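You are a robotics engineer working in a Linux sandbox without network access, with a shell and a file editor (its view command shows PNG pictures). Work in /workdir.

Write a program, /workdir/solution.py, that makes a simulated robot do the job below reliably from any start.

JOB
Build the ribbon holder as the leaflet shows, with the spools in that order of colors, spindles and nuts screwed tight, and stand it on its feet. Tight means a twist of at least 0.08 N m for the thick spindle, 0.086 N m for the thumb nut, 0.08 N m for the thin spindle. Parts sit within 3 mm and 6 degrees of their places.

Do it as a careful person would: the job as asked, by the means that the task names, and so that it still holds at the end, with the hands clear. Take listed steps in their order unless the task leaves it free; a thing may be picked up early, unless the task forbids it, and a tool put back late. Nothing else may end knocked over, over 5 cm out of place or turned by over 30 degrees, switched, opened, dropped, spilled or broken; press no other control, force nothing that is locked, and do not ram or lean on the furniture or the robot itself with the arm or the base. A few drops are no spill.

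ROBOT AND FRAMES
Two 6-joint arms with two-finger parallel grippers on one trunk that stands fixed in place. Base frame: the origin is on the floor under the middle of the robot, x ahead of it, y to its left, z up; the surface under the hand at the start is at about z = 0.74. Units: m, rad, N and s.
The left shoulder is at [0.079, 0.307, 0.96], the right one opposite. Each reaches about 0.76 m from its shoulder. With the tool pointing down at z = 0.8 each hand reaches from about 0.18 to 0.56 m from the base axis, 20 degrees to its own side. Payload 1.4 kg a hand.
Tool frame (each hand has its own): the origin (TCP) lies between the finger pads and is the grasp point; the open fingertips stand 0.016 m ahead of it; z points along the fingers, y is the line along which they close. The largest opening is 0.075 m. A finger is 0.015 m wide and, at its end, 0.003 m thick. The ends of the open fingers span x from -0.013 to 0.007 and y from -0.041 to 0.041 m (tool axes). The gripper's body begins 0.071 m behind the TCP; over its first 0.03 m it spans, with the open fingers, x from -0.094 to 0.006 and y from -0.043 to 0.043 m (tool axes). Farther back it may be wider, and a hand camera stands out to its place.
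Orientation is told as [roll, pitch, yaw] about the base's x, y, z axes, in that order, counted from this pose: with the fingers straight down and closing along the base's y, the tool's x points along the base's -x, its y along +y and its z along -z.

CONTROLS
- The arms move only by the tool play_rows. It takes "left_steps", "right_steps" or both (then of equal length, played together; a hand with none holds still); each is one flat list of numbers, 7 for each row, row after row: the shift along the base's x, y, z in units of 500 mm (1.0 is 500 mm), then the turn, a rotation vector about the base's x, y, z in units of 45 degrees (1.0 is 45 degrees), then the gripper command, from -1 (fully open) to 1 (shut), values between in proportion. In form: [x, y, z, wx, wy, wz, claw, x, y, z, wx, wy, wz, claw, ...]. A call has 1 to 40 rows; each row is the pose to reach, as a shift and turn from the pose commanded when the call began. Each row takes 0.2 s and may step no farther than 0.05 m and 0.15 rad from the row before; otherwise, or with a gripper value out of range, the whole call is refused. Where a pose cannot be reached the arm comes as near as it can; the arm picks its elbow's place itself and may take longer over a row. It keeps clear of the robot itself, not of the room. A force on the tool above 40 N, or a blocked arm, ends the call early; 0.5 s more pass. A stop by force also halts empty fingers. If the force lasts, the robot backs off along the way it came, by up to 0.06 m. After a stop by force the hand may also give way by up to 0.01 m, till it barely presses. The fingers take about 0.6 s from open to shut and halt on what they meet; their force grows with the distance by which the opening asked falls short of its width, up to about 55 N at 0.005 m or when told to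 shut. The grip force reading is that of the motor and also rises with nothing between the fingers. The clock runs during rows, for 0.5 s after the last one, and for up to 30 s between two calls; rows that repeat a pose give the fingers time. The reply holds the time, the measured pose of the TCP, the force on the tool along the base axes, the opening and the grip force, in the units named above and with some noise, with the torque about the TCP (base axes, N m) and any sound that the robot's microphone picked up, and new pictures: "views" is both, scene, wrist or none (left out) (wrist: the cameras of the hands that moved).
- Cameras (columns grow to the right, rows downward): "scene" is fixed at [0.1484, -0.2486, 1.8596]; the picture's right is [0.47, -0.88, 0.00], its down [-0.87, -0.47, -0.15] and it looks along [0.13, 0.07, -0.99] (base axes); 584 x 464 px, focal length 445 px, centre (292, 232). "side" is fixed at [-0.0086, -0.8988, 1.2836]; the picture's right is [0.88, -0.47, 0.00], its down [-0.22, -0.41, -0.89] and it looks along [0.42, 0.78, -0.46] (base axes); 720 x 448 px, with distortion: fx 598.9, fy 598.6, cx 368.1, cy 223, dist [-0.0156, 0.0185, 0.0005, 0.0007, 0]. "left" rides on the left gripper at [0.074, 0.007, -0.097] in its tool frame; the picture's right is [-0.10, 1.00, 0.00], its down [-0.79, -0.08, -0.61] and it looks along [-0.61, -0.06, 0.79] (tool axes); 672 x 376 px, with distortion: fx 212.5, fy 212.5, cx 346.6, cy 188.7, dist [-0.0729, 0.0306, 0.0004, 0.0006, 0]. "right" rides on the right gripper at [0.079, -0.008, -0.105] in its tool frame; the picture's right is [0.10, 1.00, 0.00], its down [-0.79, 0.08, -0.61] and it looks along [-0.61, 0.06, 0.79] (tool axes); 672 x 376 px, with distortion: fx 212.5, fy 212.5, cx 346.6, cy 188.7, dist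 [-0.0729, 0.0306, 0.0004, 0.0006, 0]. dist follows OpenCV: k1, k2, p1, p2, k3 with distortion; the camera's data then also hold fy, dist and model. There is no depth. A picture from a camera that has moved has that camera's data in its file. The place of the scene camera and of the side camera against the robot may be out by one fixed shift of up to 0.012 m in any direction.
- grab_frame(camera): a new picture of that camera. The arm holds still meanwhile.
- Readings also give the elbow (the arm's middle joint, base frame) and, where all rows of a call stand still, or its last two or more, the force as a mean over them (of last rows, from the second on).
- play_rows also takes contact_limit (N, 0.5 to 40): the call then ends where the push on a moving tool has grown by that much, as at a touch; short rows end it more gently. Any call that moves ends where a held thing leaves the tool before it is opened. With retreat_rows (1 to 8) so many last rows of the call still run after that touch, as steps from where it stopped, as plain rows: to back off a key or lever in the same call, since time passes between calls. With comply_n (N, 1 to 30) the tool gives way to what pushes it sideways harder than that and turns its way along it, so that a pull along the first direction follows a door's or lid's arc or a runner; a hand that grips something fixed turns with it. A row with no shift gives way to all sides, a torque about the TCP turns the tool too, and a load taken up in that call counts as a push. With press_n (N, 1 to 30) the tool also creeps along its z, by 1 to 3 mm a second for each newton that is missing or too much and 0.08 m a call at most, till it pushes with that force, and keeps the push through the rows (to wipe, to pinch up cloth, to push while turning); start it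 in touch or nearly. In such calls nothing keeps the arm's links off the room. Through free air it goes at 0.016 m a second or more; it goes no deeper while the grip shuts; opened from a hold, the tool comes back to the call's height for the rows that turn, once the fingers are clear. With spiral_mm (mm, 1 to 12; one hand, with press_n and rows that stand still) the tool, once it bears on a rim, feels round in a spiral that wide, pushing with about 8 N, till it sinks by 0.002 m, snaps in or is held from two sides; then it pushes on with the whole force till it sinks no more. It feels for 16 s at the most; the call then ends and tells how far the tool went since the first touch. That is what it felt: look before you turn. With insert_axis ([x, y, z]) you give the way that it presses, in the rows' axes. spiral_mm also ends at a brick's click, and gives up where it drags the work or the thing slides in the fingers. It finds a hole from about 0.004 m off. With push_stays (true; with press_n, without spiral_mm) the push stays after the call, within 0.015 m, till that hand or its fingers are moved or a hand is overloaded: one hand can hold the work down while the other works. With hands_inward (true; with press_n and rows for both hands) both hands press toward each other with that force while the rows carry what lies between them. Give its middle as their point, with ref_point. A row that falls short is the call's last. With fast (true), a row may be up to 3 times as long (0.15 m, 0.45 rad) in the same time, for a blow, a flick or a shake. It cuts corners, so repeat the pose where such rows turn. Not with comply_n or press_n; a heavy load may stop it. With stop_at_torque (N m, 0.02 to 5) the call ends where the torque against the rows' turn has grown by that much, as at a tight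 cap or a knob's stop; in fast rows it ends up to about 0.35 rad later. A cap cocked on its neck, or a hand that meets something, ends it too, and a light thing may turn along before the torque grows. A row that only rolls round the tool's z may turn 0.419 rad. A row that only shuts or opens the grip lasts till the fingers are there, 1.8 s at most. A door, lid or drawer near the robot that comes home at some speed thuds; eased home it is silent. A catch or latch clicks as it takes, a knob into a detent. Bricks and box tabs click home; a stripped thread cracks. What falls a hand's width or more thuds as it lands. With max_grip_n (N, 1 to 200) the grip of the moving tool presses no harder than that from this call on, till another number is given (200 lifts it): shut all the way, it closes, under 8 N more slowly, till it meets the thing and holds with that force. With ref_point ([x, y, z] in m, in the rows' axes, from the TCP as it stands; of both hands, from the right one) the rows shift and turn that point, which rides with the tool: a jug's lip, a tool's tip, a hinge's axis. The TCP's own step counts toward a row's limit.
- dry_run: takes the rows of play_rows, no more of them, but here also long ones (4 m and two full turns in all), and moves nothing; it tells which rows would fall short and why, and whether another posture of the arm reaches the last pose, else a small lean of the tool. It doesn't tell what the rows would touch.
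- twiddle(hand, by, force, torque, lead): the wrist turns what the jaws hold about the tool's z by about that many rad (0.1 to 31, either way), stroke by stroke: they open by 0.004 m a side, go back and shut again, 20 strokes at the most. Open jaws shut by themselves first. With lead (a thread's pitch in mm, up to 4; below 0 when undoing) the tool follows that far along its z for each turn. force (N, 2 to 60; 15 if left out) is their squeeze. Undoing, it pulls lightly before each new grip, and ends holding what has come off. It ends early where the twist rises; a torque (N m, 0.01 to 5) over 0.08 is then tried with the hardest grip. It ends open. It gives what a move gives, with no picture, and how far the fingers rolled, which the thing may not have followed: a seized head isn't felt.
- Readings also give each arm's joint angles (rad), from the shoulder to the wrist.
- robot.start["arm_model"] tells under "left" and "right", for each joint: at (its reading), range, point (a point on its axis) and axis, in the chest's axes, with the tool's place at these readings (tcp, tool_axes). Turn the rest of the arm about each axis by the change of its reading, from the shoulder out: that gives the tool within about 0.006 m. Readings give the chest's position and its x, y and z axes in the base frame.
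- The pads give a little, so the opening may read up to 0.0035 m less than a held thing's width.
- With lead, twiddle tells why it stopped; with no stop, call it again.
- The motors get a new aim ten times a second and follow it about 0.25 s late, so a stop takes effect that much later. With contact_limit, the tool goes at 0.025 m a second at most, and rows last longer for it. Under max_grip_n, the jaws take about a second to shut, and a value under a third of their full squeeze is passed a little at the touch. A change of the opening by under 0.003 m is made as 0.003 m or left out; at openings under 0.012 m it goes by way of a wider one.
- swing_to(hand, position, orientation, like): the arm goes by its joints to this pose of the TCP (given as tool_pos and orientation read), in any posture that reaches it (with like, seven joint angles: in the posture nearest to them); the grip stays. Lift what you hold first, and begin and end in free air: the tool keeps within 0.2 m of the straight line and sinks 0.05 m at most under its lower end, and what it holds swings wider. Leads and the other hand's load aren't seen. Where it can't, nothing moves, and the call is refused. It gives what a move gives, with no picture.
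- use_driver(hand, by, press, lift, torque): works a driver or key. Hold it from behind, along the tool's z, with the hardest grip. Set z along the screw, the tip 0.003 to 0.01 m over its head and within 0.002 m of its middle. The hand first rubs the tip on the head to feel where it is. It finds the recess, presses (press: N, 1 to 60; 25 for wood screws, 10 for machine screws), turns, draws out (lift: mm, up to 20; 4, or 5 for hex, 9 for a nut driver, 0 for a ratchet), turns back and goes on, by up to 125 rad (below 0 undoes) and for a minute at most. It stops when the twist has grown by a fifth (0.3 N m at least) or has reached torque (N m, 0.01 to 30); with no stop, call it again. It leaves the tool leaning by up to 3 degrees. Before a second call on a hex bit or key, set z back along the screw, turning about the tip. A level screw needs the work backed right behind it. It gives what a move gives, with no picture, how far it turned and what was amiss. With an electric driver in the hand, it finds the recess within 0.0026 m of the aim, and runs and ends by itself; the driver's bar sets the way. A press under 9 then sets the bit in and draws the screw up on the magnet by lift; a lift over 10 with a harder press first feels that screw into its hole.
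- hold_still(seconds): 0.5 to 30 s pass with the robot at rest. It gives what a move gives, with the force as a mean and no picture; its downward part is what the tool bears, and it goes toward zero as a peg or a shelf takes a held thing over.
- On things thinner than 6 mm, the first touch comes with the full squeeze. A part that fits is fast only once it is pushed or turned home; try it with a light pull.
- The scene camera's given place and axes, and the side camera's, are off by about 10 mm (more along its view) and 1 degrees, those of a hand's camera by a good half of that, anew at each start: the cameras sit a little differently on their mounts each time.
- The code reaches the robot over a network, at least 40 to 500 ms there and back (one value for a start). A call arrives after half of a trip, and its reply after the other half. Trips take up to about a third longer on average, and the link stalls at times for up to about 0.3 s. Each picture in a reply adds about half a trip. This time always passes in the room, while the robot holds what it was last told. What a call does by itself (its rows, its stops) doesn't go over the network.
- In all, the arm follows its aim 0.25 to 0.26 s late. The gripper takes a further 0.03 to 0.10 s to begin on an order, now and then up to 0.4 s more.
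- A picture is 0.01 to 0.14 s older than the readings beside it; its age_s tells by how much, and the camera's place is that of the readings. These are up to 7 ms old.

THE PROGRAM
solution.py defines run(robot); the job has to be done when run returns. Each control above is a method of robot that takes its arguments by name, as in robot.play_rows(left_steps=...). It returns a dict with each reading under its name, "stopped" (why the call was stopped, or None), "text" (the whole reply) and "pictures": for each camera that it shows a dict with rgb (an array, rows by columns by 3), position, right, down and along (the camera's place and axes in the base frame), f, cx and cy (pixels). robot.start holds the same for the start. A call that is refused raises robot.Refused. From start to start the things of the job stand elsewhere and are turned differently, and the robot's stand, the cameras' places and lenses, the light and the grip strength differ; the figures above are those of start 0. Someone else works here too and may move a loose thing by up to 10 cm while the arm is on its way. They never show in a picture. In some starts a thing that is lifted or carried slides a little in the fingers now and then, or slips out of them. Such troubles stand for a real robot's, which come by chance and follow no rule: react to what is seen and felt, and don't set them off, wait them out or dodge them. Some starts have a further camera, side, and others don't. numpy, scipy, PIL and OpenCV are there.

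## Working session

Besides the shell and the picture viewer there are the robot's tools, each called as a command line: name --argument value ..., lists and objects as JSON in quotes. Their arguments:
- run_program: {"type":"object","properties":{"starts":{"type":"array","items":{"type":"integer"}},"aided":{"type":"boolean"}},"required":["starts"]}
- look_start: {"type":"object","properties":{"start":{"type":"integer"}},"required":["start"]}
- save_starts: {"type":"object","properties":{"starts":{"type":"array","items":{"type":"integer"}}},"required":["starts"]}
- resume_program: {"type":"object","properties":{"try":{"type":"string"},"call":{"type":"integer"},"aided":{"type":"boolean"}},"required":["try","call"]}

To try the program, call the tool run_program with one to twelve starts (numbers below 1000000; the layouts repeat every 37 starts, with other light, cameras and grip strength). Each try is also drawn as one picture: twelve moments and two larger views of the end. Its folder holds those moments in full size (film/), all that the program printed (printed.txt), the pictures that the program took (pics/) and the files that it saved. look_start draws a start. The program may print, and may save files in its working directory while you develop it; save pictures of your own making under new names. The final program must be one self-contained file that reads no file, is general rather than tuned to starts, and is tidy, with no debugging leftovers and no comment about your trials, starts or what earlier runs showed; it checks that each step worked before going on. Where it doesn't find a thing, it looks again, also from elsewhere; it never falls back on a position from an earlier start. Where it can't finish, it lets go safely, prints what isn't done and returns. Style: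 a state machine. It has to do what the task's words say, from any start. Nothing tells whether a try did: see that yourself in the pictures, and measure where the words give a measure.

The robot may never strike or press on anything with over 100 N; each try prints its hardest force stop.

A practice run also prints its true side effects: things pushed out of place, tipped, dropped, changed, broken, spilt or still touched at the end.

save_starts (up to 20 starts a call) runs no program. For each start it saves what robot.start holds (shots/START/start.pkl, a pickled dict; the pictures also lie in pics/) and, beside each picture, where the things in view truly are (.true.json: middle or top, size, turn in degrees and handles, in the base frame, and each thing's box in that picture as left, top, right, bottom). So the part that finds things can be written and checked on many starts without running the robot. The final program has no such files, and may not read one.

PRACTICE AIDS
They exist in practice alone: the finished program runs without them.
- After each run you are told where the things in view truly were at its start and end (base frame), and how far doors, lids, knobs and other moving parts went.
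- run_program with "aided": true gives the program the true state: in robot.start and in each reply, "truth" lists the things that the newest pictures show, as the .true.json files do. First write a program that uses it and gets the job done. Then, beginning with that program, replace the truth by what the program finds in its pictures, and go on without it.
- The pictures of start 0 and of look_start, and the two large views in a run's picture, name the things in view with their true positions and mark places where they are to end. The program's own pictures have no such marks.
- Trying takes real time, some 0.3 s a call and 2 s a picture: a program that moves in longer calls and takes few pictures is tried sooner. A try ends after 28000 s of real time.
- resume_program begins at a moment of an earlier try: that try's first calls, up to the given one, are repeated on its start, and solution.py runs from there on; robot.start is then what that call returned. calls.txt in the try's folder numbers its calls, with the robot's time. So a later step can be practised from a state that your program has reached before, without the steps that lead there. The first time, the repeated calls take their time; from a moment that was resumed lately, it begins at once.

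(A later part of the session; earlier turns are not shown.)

```bash
cd /workdir; cat src/p8b_eyes.py
```

```text
# ---------------------------------------------------------------------------
# Keeping track of things
# ---------------------------------------------------------------------------

SWAYS = [turn((x, y, 0)) for x, y in itertools.product(np.radians(np.arange(-12, 13, 4)), repeat=2)]


def resting(scene, thing, place, axes):
    """The pose in which a thing with some axes rests on what is under a place."""
    corners = np.vstack([solid.corners for solid in thing.solids]) @ axes.T
    floor = BOARD if scene.on_board(place) else TABLE
    return Pose((*(place - corners.mean(0))[:2], floor - corners[:, 2].min()), axes)


def middle_of(thing):
    return thing.pose(np.vstack([solid.corners for solid in thing.solids]).mean(0))


class Eyes:
    """Finds things again and measures them, with the hands' cameras."""

    def __init__(self, scene):
        self.scene = scene

    def note_spool(self, spool, pose, view):
        """Takes over a spool's pose; one that is about level lies flat on what is under it."""
        if angle_between(pose.axis, UP) < 0.1:
            sight, level = pose.p - view.camera.p, resting(self.scene, spool, pose.p, np.eye(3)).p[2]
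            pose = Pose(pose.p + sight / sight[2] * np.clip(level - pose.p[2], -0.003, 0.003))
        spool.pose = pose

    def locate_spool(self, spool, view):
        """Looks for a spool where it was and, if it isn't there, for all of them anywhere."""
        pose, met = fit_spool(view, spool, spool.pose, self.scene.screens(spool))
        if met > 0.8 and ring_colour(view, spool, pose) == spool.name:
            self.note_spool(spool, pose, view)
            return True
        found = spot_spools(view)
        for other in self.scene.standing():
            if other.name in found:
                pose = found[other.name]
                doubt = 0.01 + 0.05 * np.linalg.norm(pose.p - view.camera.p)
                if other is spool or span(pose.p - other.pose.p) > doubt:
                    self.note_spool(other, pose, view)
        return spool.name in found

    def fit_nut(self, nut, view, place):
        others = self.scene.screens(nut)
        best = (None, 0.0)
        for tilt in (0.0, 0.73, math.pi / 2):
            for yaw in YAWS[::2] if tilt else (0.0,):
                start = resting(self.scene, nut, place, about(2, yaw) @ about(1, tilt))
                sway = 0.15 if tilt or not self.scene.on_board(place, 0.012) else 0.01
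                fitted = pin_down(nut, [view], start, 0.012, (0.01, 0.01, 0.003, sway, sway, sway), others)
                best = max(best, fitted, key=lambda pair: pair[1])
            if best[1] > 0.75:
                break
        return best

    def guesses(self, thing, view):
        """Yields fits of a thing to a picture, first where it was and then farther off."""
        others = self.scene.screens(thing)
        if thing.name in NUTS:
            yield self.fit_nut(thing, view, middle_of(thing))
            places = [pose.p for pose in find_nuts([view], self.scene)
                      if all(span(pose.p - other.pose.p) > 0.02 for other in others)]
            for place in sorted(places, key=lambda place: span(place - thing.pose.p))[:3]:
                yield self.fit_nut(thing, view, place)
        elif thing.name in RACK_Y:
            foot = (*thing.pose.p[:2], BOARD + RACK_TOP)
            yield pin_down(thing, [view], Pose(foot, thing.pose.R), 0.012, STANDING, others)
            starts = [Pose(foot, sway) for sway in SWAYS]
            pose, _ = search(thing, [view], starts, grid(0.002, 0.012, 0.012), others)
            yield pin_down(thing, [view], pose, 0.003, STANDING, others)
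        elif thing.name == HOLDER:
            for reach, yaws in ((0.015, (-4, 0, 4)), (0.045, range(-30, 31, 5)),
                                (0.12, range(-45, 46, 5)), (0.1, range(50, 311, 5))):
                starts = [settled(thing.pose).turned(about(2, math.radians(yaw))) for yaw in yaws]
                pose, _ = search(thing, [view], starts, grid(0.0025, reach, reach), others)
                yield pin_down(thing, [view], pose, 0.003, LYING_NEAR, others)
        else:
            for reach in (0.015, 0.05):
                yield pin_down(thing, [view], thing.pose, reach, IN_SLOT, others)

    def locate(self, thing, view):
        """Takes a thing's pose from a picture; tells whether the picture shows it."""
        if thing.name in SPOOLS:
            return self.locate_spool(thing, view)
        for pose, met in self.guesses(thing, view):
            if met > 0.55:
                thing.pose = pose
                return True
        return False

    def viewpoint(self, arm, thing, above=0.03):
        """A stance from which an arm's camera has a good view of a thing."""
        top = max(thing.pose(solid.corners)[:, 2].max() for solid in thing.solids)
        place = Pose((*middle_of(thing)[:2], max(top + above, BOARD + 0.09)))
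        aside, yaws = 0.03, YAWS
        if abs(thing.pose.axis[2]) < 0.5 and isinstance(thing.solids[0], Plate):
            aside, yaws = -0.015, bearing(thing.pose.axis) + np.array([0, math.pi]) + YAWS[:5, None] - YAWS[2]
        helds = [in_fingers(0.0, lean).shifted((aside - 0.05 * lean, 0, 0)) for lean in FORWARD_LEAN]
        return best_stance(self.scene, arm, place, helds, WIDEST, lambda pose: [pose], yaws=yaws.ravel())

    def vantages(self, arm, thing):
        """Yields postures that show the whole of a thing slantwise from above, the nearest first."""
        corners = thing.pose(np.vstack([solid.corners for solid in thing.solids]))
        top = np.append(corners.mean(0)[:2], corners[:, 2].max())
        options = []
        for joints, distances in postures_facing(arm, corners):
            if np.isfinite(distances).all():
                sight = (arm.true_pose(joints) @ arm.mount).p - top
                options.append((np.linalg.norm(sight) + 0.3 * abs(angle_between(sight, UP) - 0.8), joints))
        for _, joints in sorted(options, key=lambda option: option[0]):
            if self.scene.clearance(arm, joints, WIDEST) > 0.035 and self.scene.allows(arm, joints):
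                yield joints

    def look_from(self, arm, goal):
        self.scene.make_way(arm)
        if not arm.load and arm.opening < WIDEST - 0.005:
            arm.set_opening(WIDEST)
        return self.scene.view_from(arm, goal)

    def outlooks(self, thing):
        """Yields arms with goals from which to look for a thing, the likeliest first."""
        arms = [arm for arm in self.scene.arms[::-1] if not arm.load]
        for arm in arms:
            stance = self.viewpoint(arm, thing)
            if stance:
                yield arm, stance.pose
        yield from sorted(((arm, joints) for arm in arms for joints in LOOKOUTS * MIRROR[arm.hand]),
                          key=lambda out: span(forward(out[0].hand, out[1]).p - thing.pose.p))

    def find(self, thing):
        """Looks at a thing, or for it from all around; returns the view that shows it."""
        for arm, goal in self.outlooks(thing):
            view = self.look_from(arm, goal)
            if self.locate(thing, view):
                return view
        raise Trouble(f"the {thing.name} is not to be seen")

    def gauge(self, arm, view):
        """Measures where an arm's load truly sits in its fingers."""
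        thing, tool = arm.load, arm.pose
        others = self.scene.screens(thing)
        starts = [tool @ arm.held.turned(about(1, angle), PAD) for angle in np.arange(-0.3, 0.31, 0.05)]
        shifts = grid(0.001, 0.009, 0.002, 0.009, axes=tool.R)
        start, _ = search(thing, [view], starts, shifts, others)
        as_taken, as_found = (fit(thing, [view], guess, IN_HAND, others, tool.R)
                              for guess in (tool @ arm.held, start))
        best = as_found if as_found[1] > max(0.62, as_taken[1] + 0.12) else as_taken
        if best[1] < 0.5:
            raise Trouble(f"the {thing.name} is not to be seen in the fingers")
        arm.held = tool.inverse() @ best[0]

    def watch(self, arm, view):
        """Measures where an arm's load is, in a picture of the other hand's camera."""
        thing = arm.load
        pose, met = pin_down(thing, [view], arm.pose @ arm.held, 0.012, (0.01,) * 3 + (0.05,) * 3,
                             self.scene.screens(thing), np.radians((-4, -2, 0, 2, 4)))
        if met < 0.55:
            raise Trouble(f"the {thing.name} is not to be seen in the fingers")
        arm.held = arm.pose.inverse() @ pose
        return pose

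    def lift_of_holder(self, holder, seat, view):
        """How far a picture shows the holder lifted at a seat that it may hang from, or None."""
        others, centre = self.scene.screens(holder), holder.pose(seat.p)
        tilts = np.linspace(-0.12, 0.12, 5)
        starts = [holder.pose.turned(turn(vector), centre)
                  for vector in itertools.product(tilts, tilts, np.arange(-0.42, 0.15, 0.06))]
        pose, _ = search(holder, [view], starts, grid(0.002, 0.008, 0.008, 0.01) + 0.008 * UP, others)
        pose, met, _ = fit(holder, [view], pose, (0.005,) * 3 + (0.05,) * 3, others,
                           reaches=(7, 5, 4, 3, 2, 1.5, 1.5))
        return float(pose(seat.p)[2] - centre[2]) if met > 0.5 else None

    def height_over(self, thing, holder, seat):
        """How far above its seat on the holder a part is, or None if no picture shows it there."""
        views = (self.look_from(arm, joints) for arm in self.scene.arms[::-1]
                 for joints in itertools.islice(self.vantages(arm, holder), 0, 10, 5))
        for view in itertools.chain([self.find(holder)], (v for v in views if self.locate(holder, v))):
            others, start = self.scene.screens(thing), holder.pose @ seat
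            shifts = np.arange(-0.002, 0.015, 0.001)[:, None] * start.axis
            pose, _ = search(thing, [view], [start], shifts, others)
            pose, met, _ = fit(thing, [view], pose, (0.0007, 0.0007, 0.003, 0.02, 0.02, 0.01), others)
            if met > 0.5:
                return float((pose.p - start.p) @ start.axis)
        return None
```

```bash
cd /workdir; cat src/p8c_hands.py
```

```text
# ---------------------------------------------------------------------------
# Handling things
# ---------------------------------------------------------------------------

LIGHT_GRIP, FIRM_GRIP = 25, 55
ROLL, PRESS = 1.9, 0.032


def likeliest_spot(misses):
    """Where best to try for a hole next, counted from where it was seen, after misses at some spots."""
    spots = grid(0.0005, 0.005, 0.005)
    near = np.exp(-0.5 * (cdist(spots, np.reshape(misses, (-1, 3))) / 0.001) ** 2)
    chances = np.exp(-0.5 * (spots ** 2).sum(1) / 0.0018 ** 2) * (1 - 0.85 * near).prod(1)
    return spots[chances.argmax()]


class Hands:
    """The skills of which the steps of the job are made."""

    def __init__(self, scene, eyes):
        self.scene, self.eyes = scene, eyes
        self.left, self.right = scene.arms
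        self.spots_tried = collections.defaultdict(list)

    @property
    def holder(self):
        return self.scene.things[HOLDER]

    def withdraw(self, arm, distance=0.045, direction=None):
        """Draws a hand straight back, or along a direction, as far as it can reach."""
        pose = arm.pose
        direction = -pose.axis if direction is None else direction
        rows = [arm.solve(pose.shifted(part * direction))
                for part in np.linspace(0, distance, 2 + int(distance / 0.012))[1:]]
        arm.shake([row for row in rows if joint_room(row) > -0.05] or rows[:1], fading=3)

    def pick(self, arm, thing, leans):
        """Takes up a round thing, after a last look at it from just above."""
        self.scene.make_way(arm)
        seen = False
        for _ in range(5):
            grasp = grasp_for(self.scene, arm, thing, leans)
            if grasp is None:
                raise Trouble(f"the {arm.hand} hand can't get at the {thing.name}")
            above = grasp.pose.backed(0.055)
            if seen and span(above.p - arm.pose.p) < 0.015 and angle_between(
                    above.R[:, 1], arm.pose.R[:, 1]) < 0.3:
                break
            arm.set_opening(thing.width + 2 * FINGER_ROOM)
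            seen = self.eyes.locate(thing, self.scene.view_from(arm, above))
            if not seen:
                self.eyes.find(thing)
                self.scene.make_way(arm)
        else:
            raise Trouble(f"the {thing.name} is not where it seemed to be")
        self.take(arm, thing, grasp.pose, grasp.held, 0.055)
        self.withdraw(arm, 0.03)

    def take(self, arm, thing, pose, held, distance):
        """Goes in along the fingers, from some distance, and grips a thing."""
        arm.shake(arm.line(pose.backed(distance), 0.01)[:-1]
                  + [arm.solve(pose.backed(part)) for part in np.linspace(distance, 0, 8)])
        if np.linalg.norm(arm.pose.p - pose.p) > 0.0025:
            arm.slide(pose)
        arm.grip(thing, LIGHT_GRIP if thing.name in SPOOLS else FIRM_GRIP)
        arm.take_up(thing, held.shifted(arm.pose.inverse()(pose.p) * (1, 0, 1)))

    def hoist(self, arm, height):
        """Lifts an arm's load by a small height; returns how much higher it had to aim."""
        start = arm.pose
        for rise in height + np.array([0.003, 0.009, 0.015]):
            arm.slide(start.shifted(rise * UP), fading=3, free=False)
            if arm.pose.p[2] - start.p[2] > height:
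                break
        return rise

    def put_aside(self, arm, holder_goal=None):
        """Sets an arm's load down at a free place on the board, as nearly level as may be."""
        thing = arm.load
        opening = min(WIDEST, thing.width + 2 * FINGER_ROOM)
        places = free_places(self.scene, arm, holder_goal)
        for tilt in (0.0, 0.3 * np.sign(arm.held.axis[0])):
            held = arm.held.turned(about(1, tilt))
            rise = 0.001 + thing.width / 2 * abs(tilt) * (thing.name in SPOOLS)
            for place in places[:150]:
                stance = best_stance(self.scene, arm, place.shifted(rise * UP), [held], opening, but=[thing])
                if stance:
                    self.scene.travel(arm, stance.pose.backed(0.02).shifted(0.015 * UP))
                    arm.slide(stance.pose, 0.007, fading=6, free=False)
                    arm.let_go(FINGER_ROOM)
                    thing.pose = Pose((*thing.pose.p[:2], place.p[2]))
                    self.withdraw(arm)
                    return
        raise Trouble(f"there is no free place for the {thing.name}")

    def put_back(self, arm):
        """Returns an arm's load to where it was taken from."""
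        self.scene.travel(arm, arm.origin.shifted(0.025 * UP))
        arm.slide(arm.origin, 0.004, fading=6, free=False)
        arm.let_go(FINGER_ROOM)
        self.withdraw(arm)

    def lift_clear(self):
        """Lifts the right hand's load off the holder."""
        arm, height = self.right, 0.03
        if arm.load.name in SPOOLS:
            height = BOARD + PANEL + BODY + STUD + 0.012 + arm.load.height - (arm.pose @ arm.held).p[2]
        self.withdraw(arm, max(0.01, height), UP)

    def come_to_rest(self, arm):
        """Stops an arm pressing, and notes where its load may lie if it is gone."""
        if arm.load and not arm.holds(arm.load):
            thing, arm.load = arm.load, None
            pose = arm.pose @ arm.held
            thing.pose = settled(pose) if thing is self.holder else resting(self.scene, thing, pose.p, np.eye(3))
        if np.linalg.norm(arm.aim.p - read_pose(arm.link.reply, arm.hand).p) > 0.01:
            arm.relax()

    def free(self, arm):
        """Leaves a hand empty and clear of things, whatever it was doing."""
        if arm.load:
            self.put_back(arm)
        elif self.scene.clearance(arm, arm.joints) < 0.02:
            if arm.claw > 0.99 and arm.opening > 0.002:
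                arm.set_opening(arm.opening + 2 * FINGER_ROOM)
            self.withdraw(arm)

    def relocate(self, thing, holder_goal=None):
        """Moves a loose part to where it is out of the way and handy for the right arm."""
        grasps = {arm: grasp_for(self.scene, arm, thing, ANY_LEAN) for arm in self.scene.arms}
        if not any(grasps.values()):
            self.rake(thing)
            return
        arm = min(filter(grasps.get, grasps), key=lambda arm: grasps[arm].cost + 0.3 * (arm is self.left))
        self.pick(arm, thing, ANY_LEAN)
        self.put_aside(arm, holder_goal)

    def rake(self, thing):
        """Draws a loose part that is out of reach nearer, with shut fingers laid on it."""
        self.eyes.find(thing)
        arm = min(self.scene.arms, key=lambda arm: span(thing.pose.p - ROOT[arm.hand]))
        away = thing.pose.p - ROOT[arm.hand]
        helds = [in_fingers(-0.003, lean).turned(about(2, roll), PAD)
                 for lean in (0.75, 0.9, 1.05) for roll in (-math.pi / 2, math.pi / 2)]
        others = self.scene.standing(thing)
        goals = [thing.pose.shifted(-max(0.03, span(away) - 0.59) / math.cos(aside) * heading(bearing(away) + aside))
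                 for aside in (0, 0.3, -0.3, 0.6, -0.6)]
        goals.sort(key=lambda goal: -min([thing.width] + [
            gap_to(other, np.linspace(thing.pose.p, goal.p, 5) - 0.01 * UP) for other in others]))
        for goal in goals:
            stance = self.slide_stance(arm, thing, goal, helds, (0, 0, 0), 0.0)
            if stance:
                self.drag(arm, thing, goal, stance, 0.0)
                return
        raise Trouble(f"neither hand can get at the {thing.name}")

    def fetch(self, thing, leans):
        """Takes a round part into the right hand, by way of nearer places if need be."""
        for _ in range(4):
            if thing.name in LOOSE and not grasp_for(self.scene, self.right, thing, leans):
                self.relocate(thing)
        self.pick(self.right, thing, leans)

    def arrange(self, unfitness, yaws=(0.0,)):
        """Brings the holder to a place on the board that suits the next step."""
        seen = False
        for _ in range(12):
            goal, in_way = plan_slide(self.scene, self.holder, unfitness, yaws)
            if goal is None:
                return
            if not seen:
                self.eyes.find(self.holder)
                seen = True
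            elif in_way:
                for thing in in_way:
                    self.relocate(thing, goal)
                seen = False
            else:
                self.shift_holder(goal)
                self.eyes.find(self.holder)
        raise Trouble("the holder won't go to its place")

    def slide_stance(self, arm, thing, goal, helds, spot, opening):
        """The best stance at a spot of a thing that stays in reach all the way to a goal."""
        moves = [pose @ thing.pose.inverse() for pose in track(thing.pose, goal, 0.04)]

        def way(pose):
            return [move @ pose for move in moves] + [
                end.shifted(0.03 * UP) for end in (pose, moves[-1] @ pose)]

        return best_stance(self.scene, arm, thing.pose @ Pose(spot), helds, opening, way, [thing])

    def drag(self, arm, thing, goal, stance, opening):
        """Slides a thing along with the fingertips pressed on it."""
        shift = (goal.p - thing.pose.p) * (1, 1, 0)
        self.scene.make_way(arm)
        arm.set_opening(opening)
        self.scene.travel(arm, stance.pose.shifted(0.03 * UP))
        arm.slide(stance.pose.shifted(0.008 * UP), 0.008, fading=5)
        pressing = stance.pose.shifted(-0.021 * UP)
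        stopped = arm.play(arm.line(pressing, 0.003))
        aimed = moved = np.zeros(3)
        for _ in range(4):
            if stopped or span(shift - moved) < 0.006 or span(aimed - moved) > 0.06:
                break
            leg = np.linspace(aimed, aimed + shift - moved, 2 + int(span(shift - moved) / 0.01))
            stopped = arm.sweep([pressing.shifted(step) for step in leg])
            aimed, moved = leg[-1], (arm.pose.p - stance.pose.p) * (1, 1, 0)
        thing.pose = thing.pose.shifted(moved)
        arm.relax()
        self.withdraw(arm, 0.04, UP)
        if stopped:
            raise Trouble(f"the {thing.name} didn't slide: {stopped}")

    def shift_holder(self, goal):
        """Moves the holder to a goal, or as far toward it as a hand can take it in one go."""
        holder, leans = self.holder, FORWARD_LEAN[:4] if self.holder.handles else FORWARD_LEAN
        helds = [in_fingers(0.003, lean) for lean in leans]
        spots = {(*HOLE[name], level): width for name, (level, width) in holder.handles.items()}
        for arm, part in itertools.product((self.right, self.left), (1.0, 0.7, 0.45)):
            stop = holder.pose.toward(goal, part)
            choices = [(self.slide_stance(arm, holder, stop, helds, spot, width + 0.024), width)
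                       for spot, width in (spots or {(-0.003, 0, 0): 0.026}).items()]
            if any(stance for stance, _ in choices):
                stance, holder.width = min((choice for choice in choices if choice[0]),
                                           key=lambda choice: choice[0].cost)
                (self.lead if spots else self.drag)(arm, holder, stop, stance, holder.width + 0.024)
                return
        raise Trouble("the holder is out of reach")

    def lead(self, arm, holder, goal, stance, opening):
        """Carries the holder, just clear of the board, by a spindle's stud or nut."""
        here = holder.pose
        self.scene.make_way(arm)
        arm.set_opening(opening)
        self.scene.travel(arm, stance.pose.backed(0.035))
        self.take(arm, holder, stance.pose, stance.pose.inverse() @ here, 0.035)
        rise = self.hoist(arm, 0.005)
        poses = [pose.shifted(rise * UP) @ arm.held.inverse() for pose in track(here, goal)]
        stopped = arm.sweep(poses)
        arm.slide(poses[-1].shifted(-(rise + 0.002) * UP), fading=6, free=False)
        arm.let_go(0.012)
        holder.pose = settled(holder.pose)
        self.withdraw(arm, 0.035)
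        if stopped:
            raise Trouble(f"the holder met something on its way: {stopped}")

    def line_up(self, seat, plan, rise):
        """Brings the right hand's load to some height over its seat on the holder.

        `plan` picks a tool pose for the seat's pose. Returns that pose, as
        corrected by a look at the load and the holder. The look is taken from
        a little to the side, where the two don't overlap in the picture.
        """
        arm, name = self.right, self.right.load.name
        for _ in range(3):
            before = self.holder.pose
            pose = plan(before @ seat)
            placed = before.inverse() @ pose @ arm.held
            aside = 0.038 * unit(pose.R[:, 0] * (1, 1, 0))
            if name in HOLE:
                aside = (0.042 if name == "rail" else 0.028) * before.R[:, 0]
            view = self.scene.view_from(arm, pose.shifted(rise * UP - aside))
            self.eyes.gauge(arm, view)
            if not self.eyes.locate(self.holder, view):
                self.eyes.find(self.holder)
                self.scene.make_way(arm)
                continue
            goal = self.holder.pose @ placed @ arm.held.inverse()
            if span(goal.p - pose.p) < 0.015 and np.linalg.norm(turn_vector(goal.R @ pose.R.T)) < 0.1:
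                arm.settle(goal.shifted(rise * self.holder.pose.axis))
                return goal
        raise Trouble(f"the {name} can't be lined up with its place")

    def sink(self, touch, depth):
        """Lowers the load to some depth past a pose; returns how far past it the hand has got."""
        arm, up = self.right, self.holder.pose.axis
        hover = touch.shifted(0.006 * up)
        if (arm.pose.p - hover.p) @ up < -0.002:
            arm.shake(arm.line(arm.pose.shifted(0.005 * up), 0.005) + [arm.solve(hover)], fading=6)
        elif span(arm.pose.p - hover.p) > 0.002:
            arm.slide(hover, fading=6)
        arm.slide(touch.shifted(-depth * up), 0.003, fading=6, free=False)
        return float((touch.p - arm.pose.p) @ up)

    def feel_rim(self, touch, depth):
        """Corrects the pose at which the load bears on a rim, by setting it down beside the hole."""
        beside = touch.shifted(0.005 * touch.R[:, 1])
        return touch.shifted(-self.sink(beside, depth) * self.holder.pose.axis)

    def feel_in(self, touch, depth, least):
        """Lowers the load at spot after spot, until it sinks past the pose at which it bears on a rim."""
        arm, tried = self.right, self.spots_tried[self.right.load.name]
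        for _ in range(14):
            sunk = self.sink(touch.shifted(likeliest_spot(tried)), depth)
            tried.append((arm.pose.p - touch.p) * (1, 1, 0))
            if sunk > least:
                return
        raise Trouble(f"the {arm.load.name} didn't go into its place")

    def stroke(self, seat, press, **options):
        """Turns what the right hand grips clockwise, as far as the wrist goes.

        The hand presses by aiming some way below the seat. Tells whether the
        turn was stopped.
        """
        arm = self.right
        poses = orbit(arm, seat.shifted(-press * seat.axis), arm.held, arm.joints[5], ROLL, 0.13)
        return bool(arm.sweep(poses, **options))

    def ease(self, seat, **options):
        """Takes the press off the part that the right hand grips."""
        arm = self.right
        pose = orbit(arm, seat, arm.held, arm.joints[5], ROLL, 1.0)[0]
        arm.slide(pose, 0.015, fading=2, free=False, **options)

    def regrip(self, part, seat):
        """Takes the right hand back round a part, for the next stroke."""
        arm = self.right
        arm.set_opening(part.width + 2 * FINGER_ROOM)
        if arm.sweep(orbit(arm, seat, arm.held, arm.joints[5], -ROLL, 0.3), fast=True):
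            raise Trouble("the hand met something as it turned back")
        arm.grip(part, FIRM_GRIP)
```

```bash
cd /workdir; cat src/p9_job.py
```

```text
# ---------------------------------------------------------------------------
# The job
# ---------------------------------------------------------------------------

STACKS = {"thin": ("pink", "orange", "teal", "blue", "purple"), "thick": ("red", "yellow", "green")}
ORDER = ("thick", "thin", "rail", *STACKS["thin"], *STACKS["thick"], "plain panel", *NUTS)
# Where each part ends, in the frame of the threaded panel.
SEATS = {name: Pose((*HOLE[name], 0)) for name in HOLE}
SEATS.update({name: Pose((*HOLE[spindle], count * SPOOLS[name][1][4]))
              for spindle, names in STACKS.items() for count, name in enumerate(names, 1)})
SEATS["plain panel"] = Pose((0, 0, BODY + PANEL))
NUT_SPINDLE = dict(zip(NUTS, STACKS))
SEATS.update({name: Pose((*HOLE[NUT_SPINDLE[name]], BODY + PANEL + NUT_HEIGHT)) for name in NUTS})
# The length of thread that each screwed part has to go down.
THREADS = {"thick": 0.01, "thin": 0.01, **dict.fromkeys(NUTS, STUD - PANEL)}
# The state that puts each part on.
MOUNTING = {"rail": "push_in", "plain panel": "lay_on", **dict.fromkeys(SPOOLS, "slip_on"),
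            **dict.fromkeys(THREADS, "start_thread")}
# So many troubles are put up with at one step of the leaflet.
PATIENCE = 10
# The tool's pose on a panel that it grips by its rounded edge.
SIDE_GRIP = Pose((0.036, -0.003, -PANEL / 2), [(0, 0, -1), (-1, 0, 0), (0, 1, 0)])
# The plain panel is the same either way up.
FLIPS = (Pose(), Pose((0, 0, -PANEL), about(0, math.pi)))


class Job:
    """The state machine. Each state does a step, checks it and names the next."""

    def __init__(self, robot):
        self.link = Link(robot)
        self.left, self.right = self.arms = [Arm(self.link, hand) for hand in ("left", "right")]
        self.scene = Scene(self.arms)
        self.eyes = Eyes(self.scene)
        self.hands = Hands(self.scene, self.eyes)
        self.things = self.scene.things
        self.views, self.landmarks = [], None
        self.to_do = list(ORDER)
        self.tight, self.stands = set(), False
        self.troubles = collections.Counter()
        self.state, self.failed = "survey", None

    @property
    def holder(self):
        return self.things[HOLDER]

    @property
    def part(self):
        return self.things[self.to_do[0]]

    @property
    def seat(self):
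        return self.holder.pose @ SEATS[self.part.name]

    def take_views(self, arm, postures):
        for joints in postures:
            self.views.append(self.scene.view_from(arm, joints))
            mark_spools(self.views[-1])
        self.scene.park(arm)

    def take_stock(self):
        """Calibrates the arms and lists the things that the pictures so far show."""
        poses, _ = calibrate(self.arms, self.views)
        panel = make_panel(HOLDER)
        panel.pose = find_flat_panel(panel, self.views)
        if panel.pose is None:
            raise Trouble("the threaded panel is not to be seen")
        for view in self.views:
            mark_panel(view, panel, self.scene.standing(self.things.get(panel.name)))
        poses, _ = calibrate(self.arms, self.views)
        near = nearest_views(self.views, panel, panel.pose, 4)
        panel.pose, _ = pin_down(panel, near, panel.pose, 0.02, LYING)
        board = find_board(self.views)
        if board is None:
            raise Trouble("the board and its racks are not to be seen")
        self.scene.board = make_board(board)
        things = [panel, make_panel("plain panel", board @ RACKED)]
        things += [make_rod(name, board @ Pose((RACK_X, y, RACK_TOP))) for name, y in RACK_Y.items()]
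        things += [make_spool(name, SPOOLS[name][1], poses[name]) for name in SPOOLS if name in poses]
        self.things.clear()
        self.things.update({thing.name: thing for thing in things})
        for name, pose in zip(NUTS, find_nuts(self.views, self.scene)):
            self.things[name] = make_nut(name, pose)
        self.landmarks = np.array([pose.p for pose in poses.values()])

    def survey(self):
        """Looks over the table from high up with both arms; a repeat looks from elsewhere."""
        aside = self.troubles[len(self.to_do)] % 3 * np.array([0.08, 0, 0, 0, 0, 0.25])
        for arm in self.arms:
            self.scene.park(arm)
            arm.shake([arm.aimed_joints])
        for arm in self.arms:
            self.take_views(arm, (LOOKOUTS + aside) * MIRROR[arm.hand])
        self.take_stock()
        return "look_closer"

    def look_closer(self):
        """Looks from near by in many postures, which pins the calibration down, until all parts are found."""
        for arm in self.arms:
            used = [view.joints for view in self.views if view.arm is arm][len(LOOKOUTS):]
            self.take_views(arm, varied_postures(self.scene, arm, self.landmarks, 9, used))
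        self.take_stock()
        missing = [name for name in ORDER if name not in self.things]
        if missing:
            self.landmarks = self.scene.board.pose(grid(0.15, *BOARD_HALF))
            raise Trouble("not to be seen: " + ", ".join(missing))
        return "place_holder"

    def unfit_from_above(self, pose):
        """How badly a pose of the holder suits work on its spindles with the hand upright."""
        radii = np.linalg.norm((pose(HOLES) - ROOT["right"])[:, :2], axis=1)
        racked = [thing.pose.p[:2] for thing in self.scene.standing() if thing.name in RACK_Y]
        if (span(pose(SEATS[self.part.name].p) - ROOT["right"]) > 0.448
                or (racked and cdist(pose(HOLES)[:, :2], racked).min() < 0.07)):
            return math.inf
        return 6 * max(0.0, radii.max() - 0.38, 0.28 - radii.min())

    def unfit_from_side(self, pose):
        """How badly a pose of the holder suits work with the hand level."""
        tool = pose @ SEATS["plain panel"] @ SIDE_GRIP
        if joint_room(inverse("right", tool)) < 0:
            return math.inf
        room = min(joint_room(self.right.solve(tool.backed(back))) for back in (0, 0.04))
        handle = min(map(span, pose(HOLES) - ROOT["right"]))
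        beyond = 2 * max(0.0, handle - 0.5) + 8 * max(0.0, handle - 0.535)
        return 3 * max(0.0, 0.15 - room) + beyond if room > 0.04 else math.inf

    def place_holder(self):
        """Brings the holder to where the right arm can do the next step on it."""
        if self.to_do and self.part.name != "plain panel":
            turns = (0.0, -0.3, 0.3, -0.6, 0.6) if self.holder.handles else (0.0,)
            self.hands.arrange(self.unfit_from_above, turns)
            return "take_part"
        turns = wrap(np.radians(np.arange(-130, -29, 8)) - self.holder.pose.yaw)
        self.hands.arrange(self.unfit_from_side, (0.0, *turns))
        return "take_panel" if self.to_do else "stand_up"

    def take_part(self):
        name = self.part.name
        self.hands.fetch(self.part, SMALL_LEAN if name in SPOOLS else (0.0,))
        return MOUNTING[name]

    def start_thread(self):
        """Sets a spindle or nut on its thread and turns it once; a nut then can't fall off."""
        arm, name, thread = self.right, self.part.name, THREADS[self.part.name]
        home = self.hands.line_up(
            SEATS[name], lambda seat: orbit(arm, seat, arm.held, -ROLL, ROLL, 1.0)[0], thread + 0.01)
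        up = self.holder.pose.axis
        touch = home.shifted(thread * up)
        if name == "thick":
            # Its thread begins right at the tip, so there is no drop to be felt.
            self.hands.feel_in(touch, 0.007, -math.inf)
        else:
            self.hands.feel_in(self.hands.feel_rim(touch, 0.008), 0.007, 0.002)
        found = self.seat.shifted((arm.pose.p - touch.p) * (1, 1, 0))
        self.hands.stroke(found.shifted(thread * up), 0.016)
        if name in NUTS:
            self.hands.ease(found)
            return "tighten"
        return "try_thread"

    def reach_thread(self):
        """Takes hold again of a spindle or nut that stands on its thread, and turns it once."""
        arm, part, held = self.right, self.part, in_fingers(self.part.tips)
        self.scene.make_way(arm)
        arm.set_opening(part.width + 2 * FINGER_ROOM)
        pose = orbit(arm, part.pose, held, -ROLL, ROLL, 1.0)[0]
        self.scene.travel(arm, pose.backed(0.055))
        self.hands.take(arm, part, pose, held, 0.055)
        self.hands.stroke(part.pose, 0.016, stop_at_torque=0.09)
        return "try_thread"

    def try_thread(self):
        """Pulls lightly at the part: if its thread has taken, the holder comes along."""
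        arm, name, start = self.right, self.part.name, self.right.pose
        sunk = np.linalg.norm((start @ arm.held).p - self.seat.p) < 0.009
        self.hands.hoist(arm, 0.007)
        view = arm.look()
        lift = self.eyes.lift_of_holder(self.holder, SEATS[name], view)
        if lift is None:
            taken = sunk and not self.eyes.locate(self.holder, view)
        else:
            taken = lift > (arm.pose.p[2] - start.p[2]) / 2
        if not taken:
            raise Trouble(f"the thread of the {name} didn't take")
        arm.slide(start.shifted(-0.002 * UP), 0.01, fading=3, free=False, views="wrist")
        drift = (arm.pose @ arm.held).p - self.seat.p
        self.holder.pose = self.holder.pose.shifted(drift * (1, 1, 0))
        self.eyes.locate(self.holder, arm.look())
        return "tighten"

    def tighten(self):
        """Screws the part down until the twist stops a fresh stroke at once.

        Pressed on the board as it is, the holder only turns along at a far
        greater twist than is asked for, so that too shows the part tight.
        """
        arm, part, seat = self.right, self.part, self.seat
        arm.load, arm.held, part.pose = None, in_fingers(part.tips), seat
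        stopped = False
        for _ in range(32):
            home, yaw = stopped, self.holder.pose.yaw
            self.hands.regrip(part, seat)
            stopped = self.hands.stroke(seat, PRESS, stop_at_torque=0.15 if home else 0.09)
            self.hands.ease(seat, views="wrist")
            self.eyes.locate(self.holder, arm.look())
            if span(self.seat.p - seat.p) > 0.003:
                part.pose = seat = self.seat
            turned_along = wrap(yaw - self.holder.pose.yaw) > 0.35
            if turned_along or (home and stopped and arm.joints[5] < 0.6 - ROLL):
                self.tight.add(part.name)
                arm.set_opening(part.width + 2 * FINGER_ROOM)
                self.hands.withdraw(arm)
                return "check_part"
        raise Trouble(f"the {part.name} doesn't get tight")

    def stance_over(self, seat, rise):
        arm = self.right
        stance = best_stance(
            self.scene, arm, seat, [arm.held], min(WIDEST, arm.load.width + 0.012),
            lambda pose: [pose.shifted(part * rise * UP) for part in (0, 0.5, 1)], [arm.load])
        if stance is None:
            raise Trouble(f"the hand has no room to put the {arm.load.name} in")
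        return stance.pose

    def push_in(self):
        """Puts the rail's dowel into its hole."""
        arm, dowel = self.right, ROD_FOOT["rail"][1]
        home = self.hands.line_up(SEATS["rail"], lambda seat: self.stance_over(seat, 0.045), dowel + 0.01)
        up = self.holder.pose.axis
        self.hands.feel_in(self.hands.feel_rim(home.shifted(dowel * up), 0.011), 0.01, 0.004)
        arm.slide(home.shifted(-0.02 * up), fading=3, free=False)
        arm.relax()
        arm.let_go(0.006)
        self.hands.withdraw(arm, 0.05, up)
        return "check_part"

    def slip_on(self):
        """Slips a spool over its spindle, down to its place or as far as the hand can follow."""
        arm, spool = self.right, self.part
        x, y, level = SEATS[spool.name].p
        lowest = max(level + 0.001, BODY + STUD - 0.074 - spool.tips)
        rise = BODY + STUD + spool.height + 0.008 - lowest
        goal = self.hands.line_up(Pose((x, y, lowest)), lambda seat: self.stance_over(seat, rise), rise)
        up = self.holder.pose.axis
        self.hands.feel_in(goal.shifted((BODY + spool.height - lowest) * up), 0.012, 0.005)
        arm.slide(goal, 0.007, fading=4, free=False)
        if (arm.pose.p - goal.p) @ up > 0.008:
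            raise Trouble(f"the {spool.name} spool stuck on its spindle")
        arm.let_go(0.006)
        spool.pose = self.seat
        self.hands.withdraw(arm, BODY + STUD - lowest - spool.tips + 0.01, up)
        return "check_part"

    def take_panel(self):
        """Takes the plain panel out of its rack, by its rounded edge."""
        arm, panel = self.right, self.part
        self.eyes.find(panel)
        self.scene.make_way(arm)
        grasp = max((panel.pose @ flip @ SIDE_GRIP for flip in FLIPS), key=lambda pose: joint_room(
            np.array([arm.solve(pose), arm.solve(pose.backed(0.04))])))
        arm.set_opening(PANEL + 2 * FINGER_ROOM)
        self.scene.travel(arm, grasp.backed(0.04))
        self.hands.take(arm, panel, grasp, SIDE_GRIP.inverse(), 0.04)
        self.hands.withdraw(arm, 0.035)
        return "lay_on"

    def lay_on(self):
        """Lowers the plain panel over the studs, guided by the left hand's camera."""
        arm = self.right
        self.scene.travel(arm, self.seat.shifted((STUD + 0.05) * UP) @ arm.held.inverse())
        for joints in itertools.islice(self.eyes.vantages(self.left, self.holder), 0, 15, 5):
            if self.eyes.locate(self.holder, self.scene.view_from(self.left, joints)):
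                break
        else:
            raise Trouble("the holder is not to be seen from the left")
        up = self.holder.pose.axis
        touch = self.seat.shifted(STUD * up)
        hover = touch.shifted(0.007 * up)
        arm.slide(hover.shifted(0.012 * up) @ arm.held.inverse(), 0.01)
        for _ in range(6):
            misses = self.eyes.watch(arm, self.left.look())(HOLES) - hover(HOLES)
            if max(map(span, misses)) < 0.001 and misses[0, 2] < 0.004:
                break
            arm.slide(hover @ arm.held.inverse())
        self.hands.feel_in(touch @ arm.held.inverse(), 0.012, 0.005)
        arm.slide(self.seat.shifted(-0.015 * up) @ arm.held.inverse(), 0.004, fading=5, free=False)
        if (self.eyes.watch(arm, self.left.look()).p - self.seat.p) @ up > 0.006:
            raise Trouble("the plain panel doesn't go down")
        arm.relax()
        arm.let_go(0.005)
        self.hands.withdraw(arm, 0.04)
        return "check_part"

    def stand_up(self):
        """Takes the holder by its upper panel and stands it on the panels' straight edges."""
        arm, holder = self.right, self.holder
        grip = SEATS["plain panel"] @ SIDE_GRIP
        self.scene.make_way(arm)
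        holder.width = PANEL
        arm.set_opening(PANEL + 2 * FINGER_ROOM)
        if not self.eyes.locate(holder, self.scene.view_from(arm, (holder.pose @ grip).backed(0.04))):
            raise Trouble("the holder is not to be seen from the side")
        self.hands.take(arm, holder, holder.pose @ grip, grip.inverse(), 0.04)
        pose = plan_standing(self.scene, arm)
        self.hands.hoist(arm, 0.015)
        arm.lose_aim()
        self.scene.travel(arm, pose.shifted(0.025 * UP))
        arm.slide(pose.shifted(-0.012 * UP), 0.004, fading=5, free=False)
        arm.let_go(FINGER_ROOM)
        holder.pose = pose @ arm.held
        self.hands.withdraw(arm)
        return "inspect"

    def check_part(self):
        """Sees that the part sits at its place, and counts it to the holder."""
        part, seat = self.part, SEATS[self.part.name]
        gap = self.eyes.height_over(part, self.holder, seat)
        if gap is None:
            self.complain(f"the {part.name} is not at its place")
            return "place_holder"
        if gap > 0.007 or part.name in THREADS.keys() - self.tight:
            self.complain(f"the {part.name} is not home")
            self.tight.discard(part.name)
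            part.pose = self.seat.shifted(gap * UP)
            return "reach_thread" if part.name in THREADS else "place_holder"
        mount(self.holder, self.things.pop(self.to_do.pop(0)), seat)
        return "place_holder"

    def inspect(self):
        """Sees that the holder stands on its feet."""
        holder, pose = self.holder, self.holder.pose
        attitudes = [Pose(pose.p, about(2, bearing(pose.R[:, 1]) - math.pi / 2) @ axes)
                     for axes in (ON_FEET.R, np.eye(3))]
        for arm, goal in self.eyes.outlooks(holder):
            view = self.eyes.look_from(arm, goal)
            for holder.pose, state in zip(attitudes, ("finish", "place_holder")):
                if self.eyes.locate(holder, view):
                    return state
            holder.pose = pose
        raise Trouble("the holder is not to be seen standing")

    def finish(self):
        self.stands = True
        for arm in self.arms:
            self.scene.park(arm)
        return "done"

    def recover(self):
        """Brings the arms to rest after a trouble, and picks the step to go on with."""
        for arm in self.arms:
            self.hands.come_to_rest(arm)
        mounting = self.failed in ("start_thread", "reach_thread", "try_thread", "tighten",
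                                   "push_in", "slip_on", "lay_on", "check_part")
        if mounting and self.right.load:
            if self.failed in ("start_thread", "reach_thread"):
                return "try_thread"
            self.scene.park(self.left)
            self.hands.lift_clear()
            return MOUNTING[self.part.name]
        for arm in self.arms:
            self.hands.free(arm)
        if self.failed in ("survey", "look_closer", "inspect", "finish"):
            return self.failed
        return "check_part" if mounting else "inspect" if self.failed == "stand_up" else "place_holder"

    def give_up(self):
        """Lets go safely and tells what isn't done."""
        for arm in self.arms:
            for skill in (self.hands.come_to_rest, self.hands.free, self.scene.park):
                try:
                    skill(arm)
                except Trouble as trouble:
                    print(f"While clearing the {arm.hand} hand: {trouble}.")
        if self.to_do:
            print("Not mounted:", ", ".join(self.to_do) + ".")
        if not self.stands:
            print("The holder has not been stood on its feet.")
        return "done"

    def complain(self, trouble):
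        print(f"{self.state}: {trouble}.")
        self.troubles[len(self.to_do)] += 1

    def step(self):
        """Runs one state. Trouble leads to recovery, too much of it at one step to giving up."""
        if self.troubles[len(self.to_do)] > PATIENCE:
            self.state = "give_up"
        try:
            self.state = getattr(self, self.state)()
        except Trouble as trouble:
            self.complain(trouble)
            if self.state != "recover":
                self.failed, self.state = self.state, "recover"


def mount(holder, part, seat):
    """Adds a part to the holder's shape, and notes by what the holder can now be carried."""
    x, y, top = seat.p
    if part.name in HOLE:
        holder.solids += rod_solids(part.name, (x, y))
    elif part.name == "plain panel":
        holder.solids.append(Plate(panel_outline(), BODY, top))
    else:
        holder.plain_solids.append(Cylinder(part.width / 2 - 0.001, top - part.height, top - 0.002, (x, y)))
    if part.name in STACKS:
        holder.handles[part.name] = BODY, 0.006
    elif part.name == "plain panel":
        holder.handles = dict.fromkeys(STACKS, (top, 0.006))
    elif part.name in NUTS:
        holder.handles[NUT_SPINDLE[part.name]] = top + part.tips - 0.003, part.width


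def run(robot):
    job = Job(robot)
    while job.state != "done":
        job.step()
```

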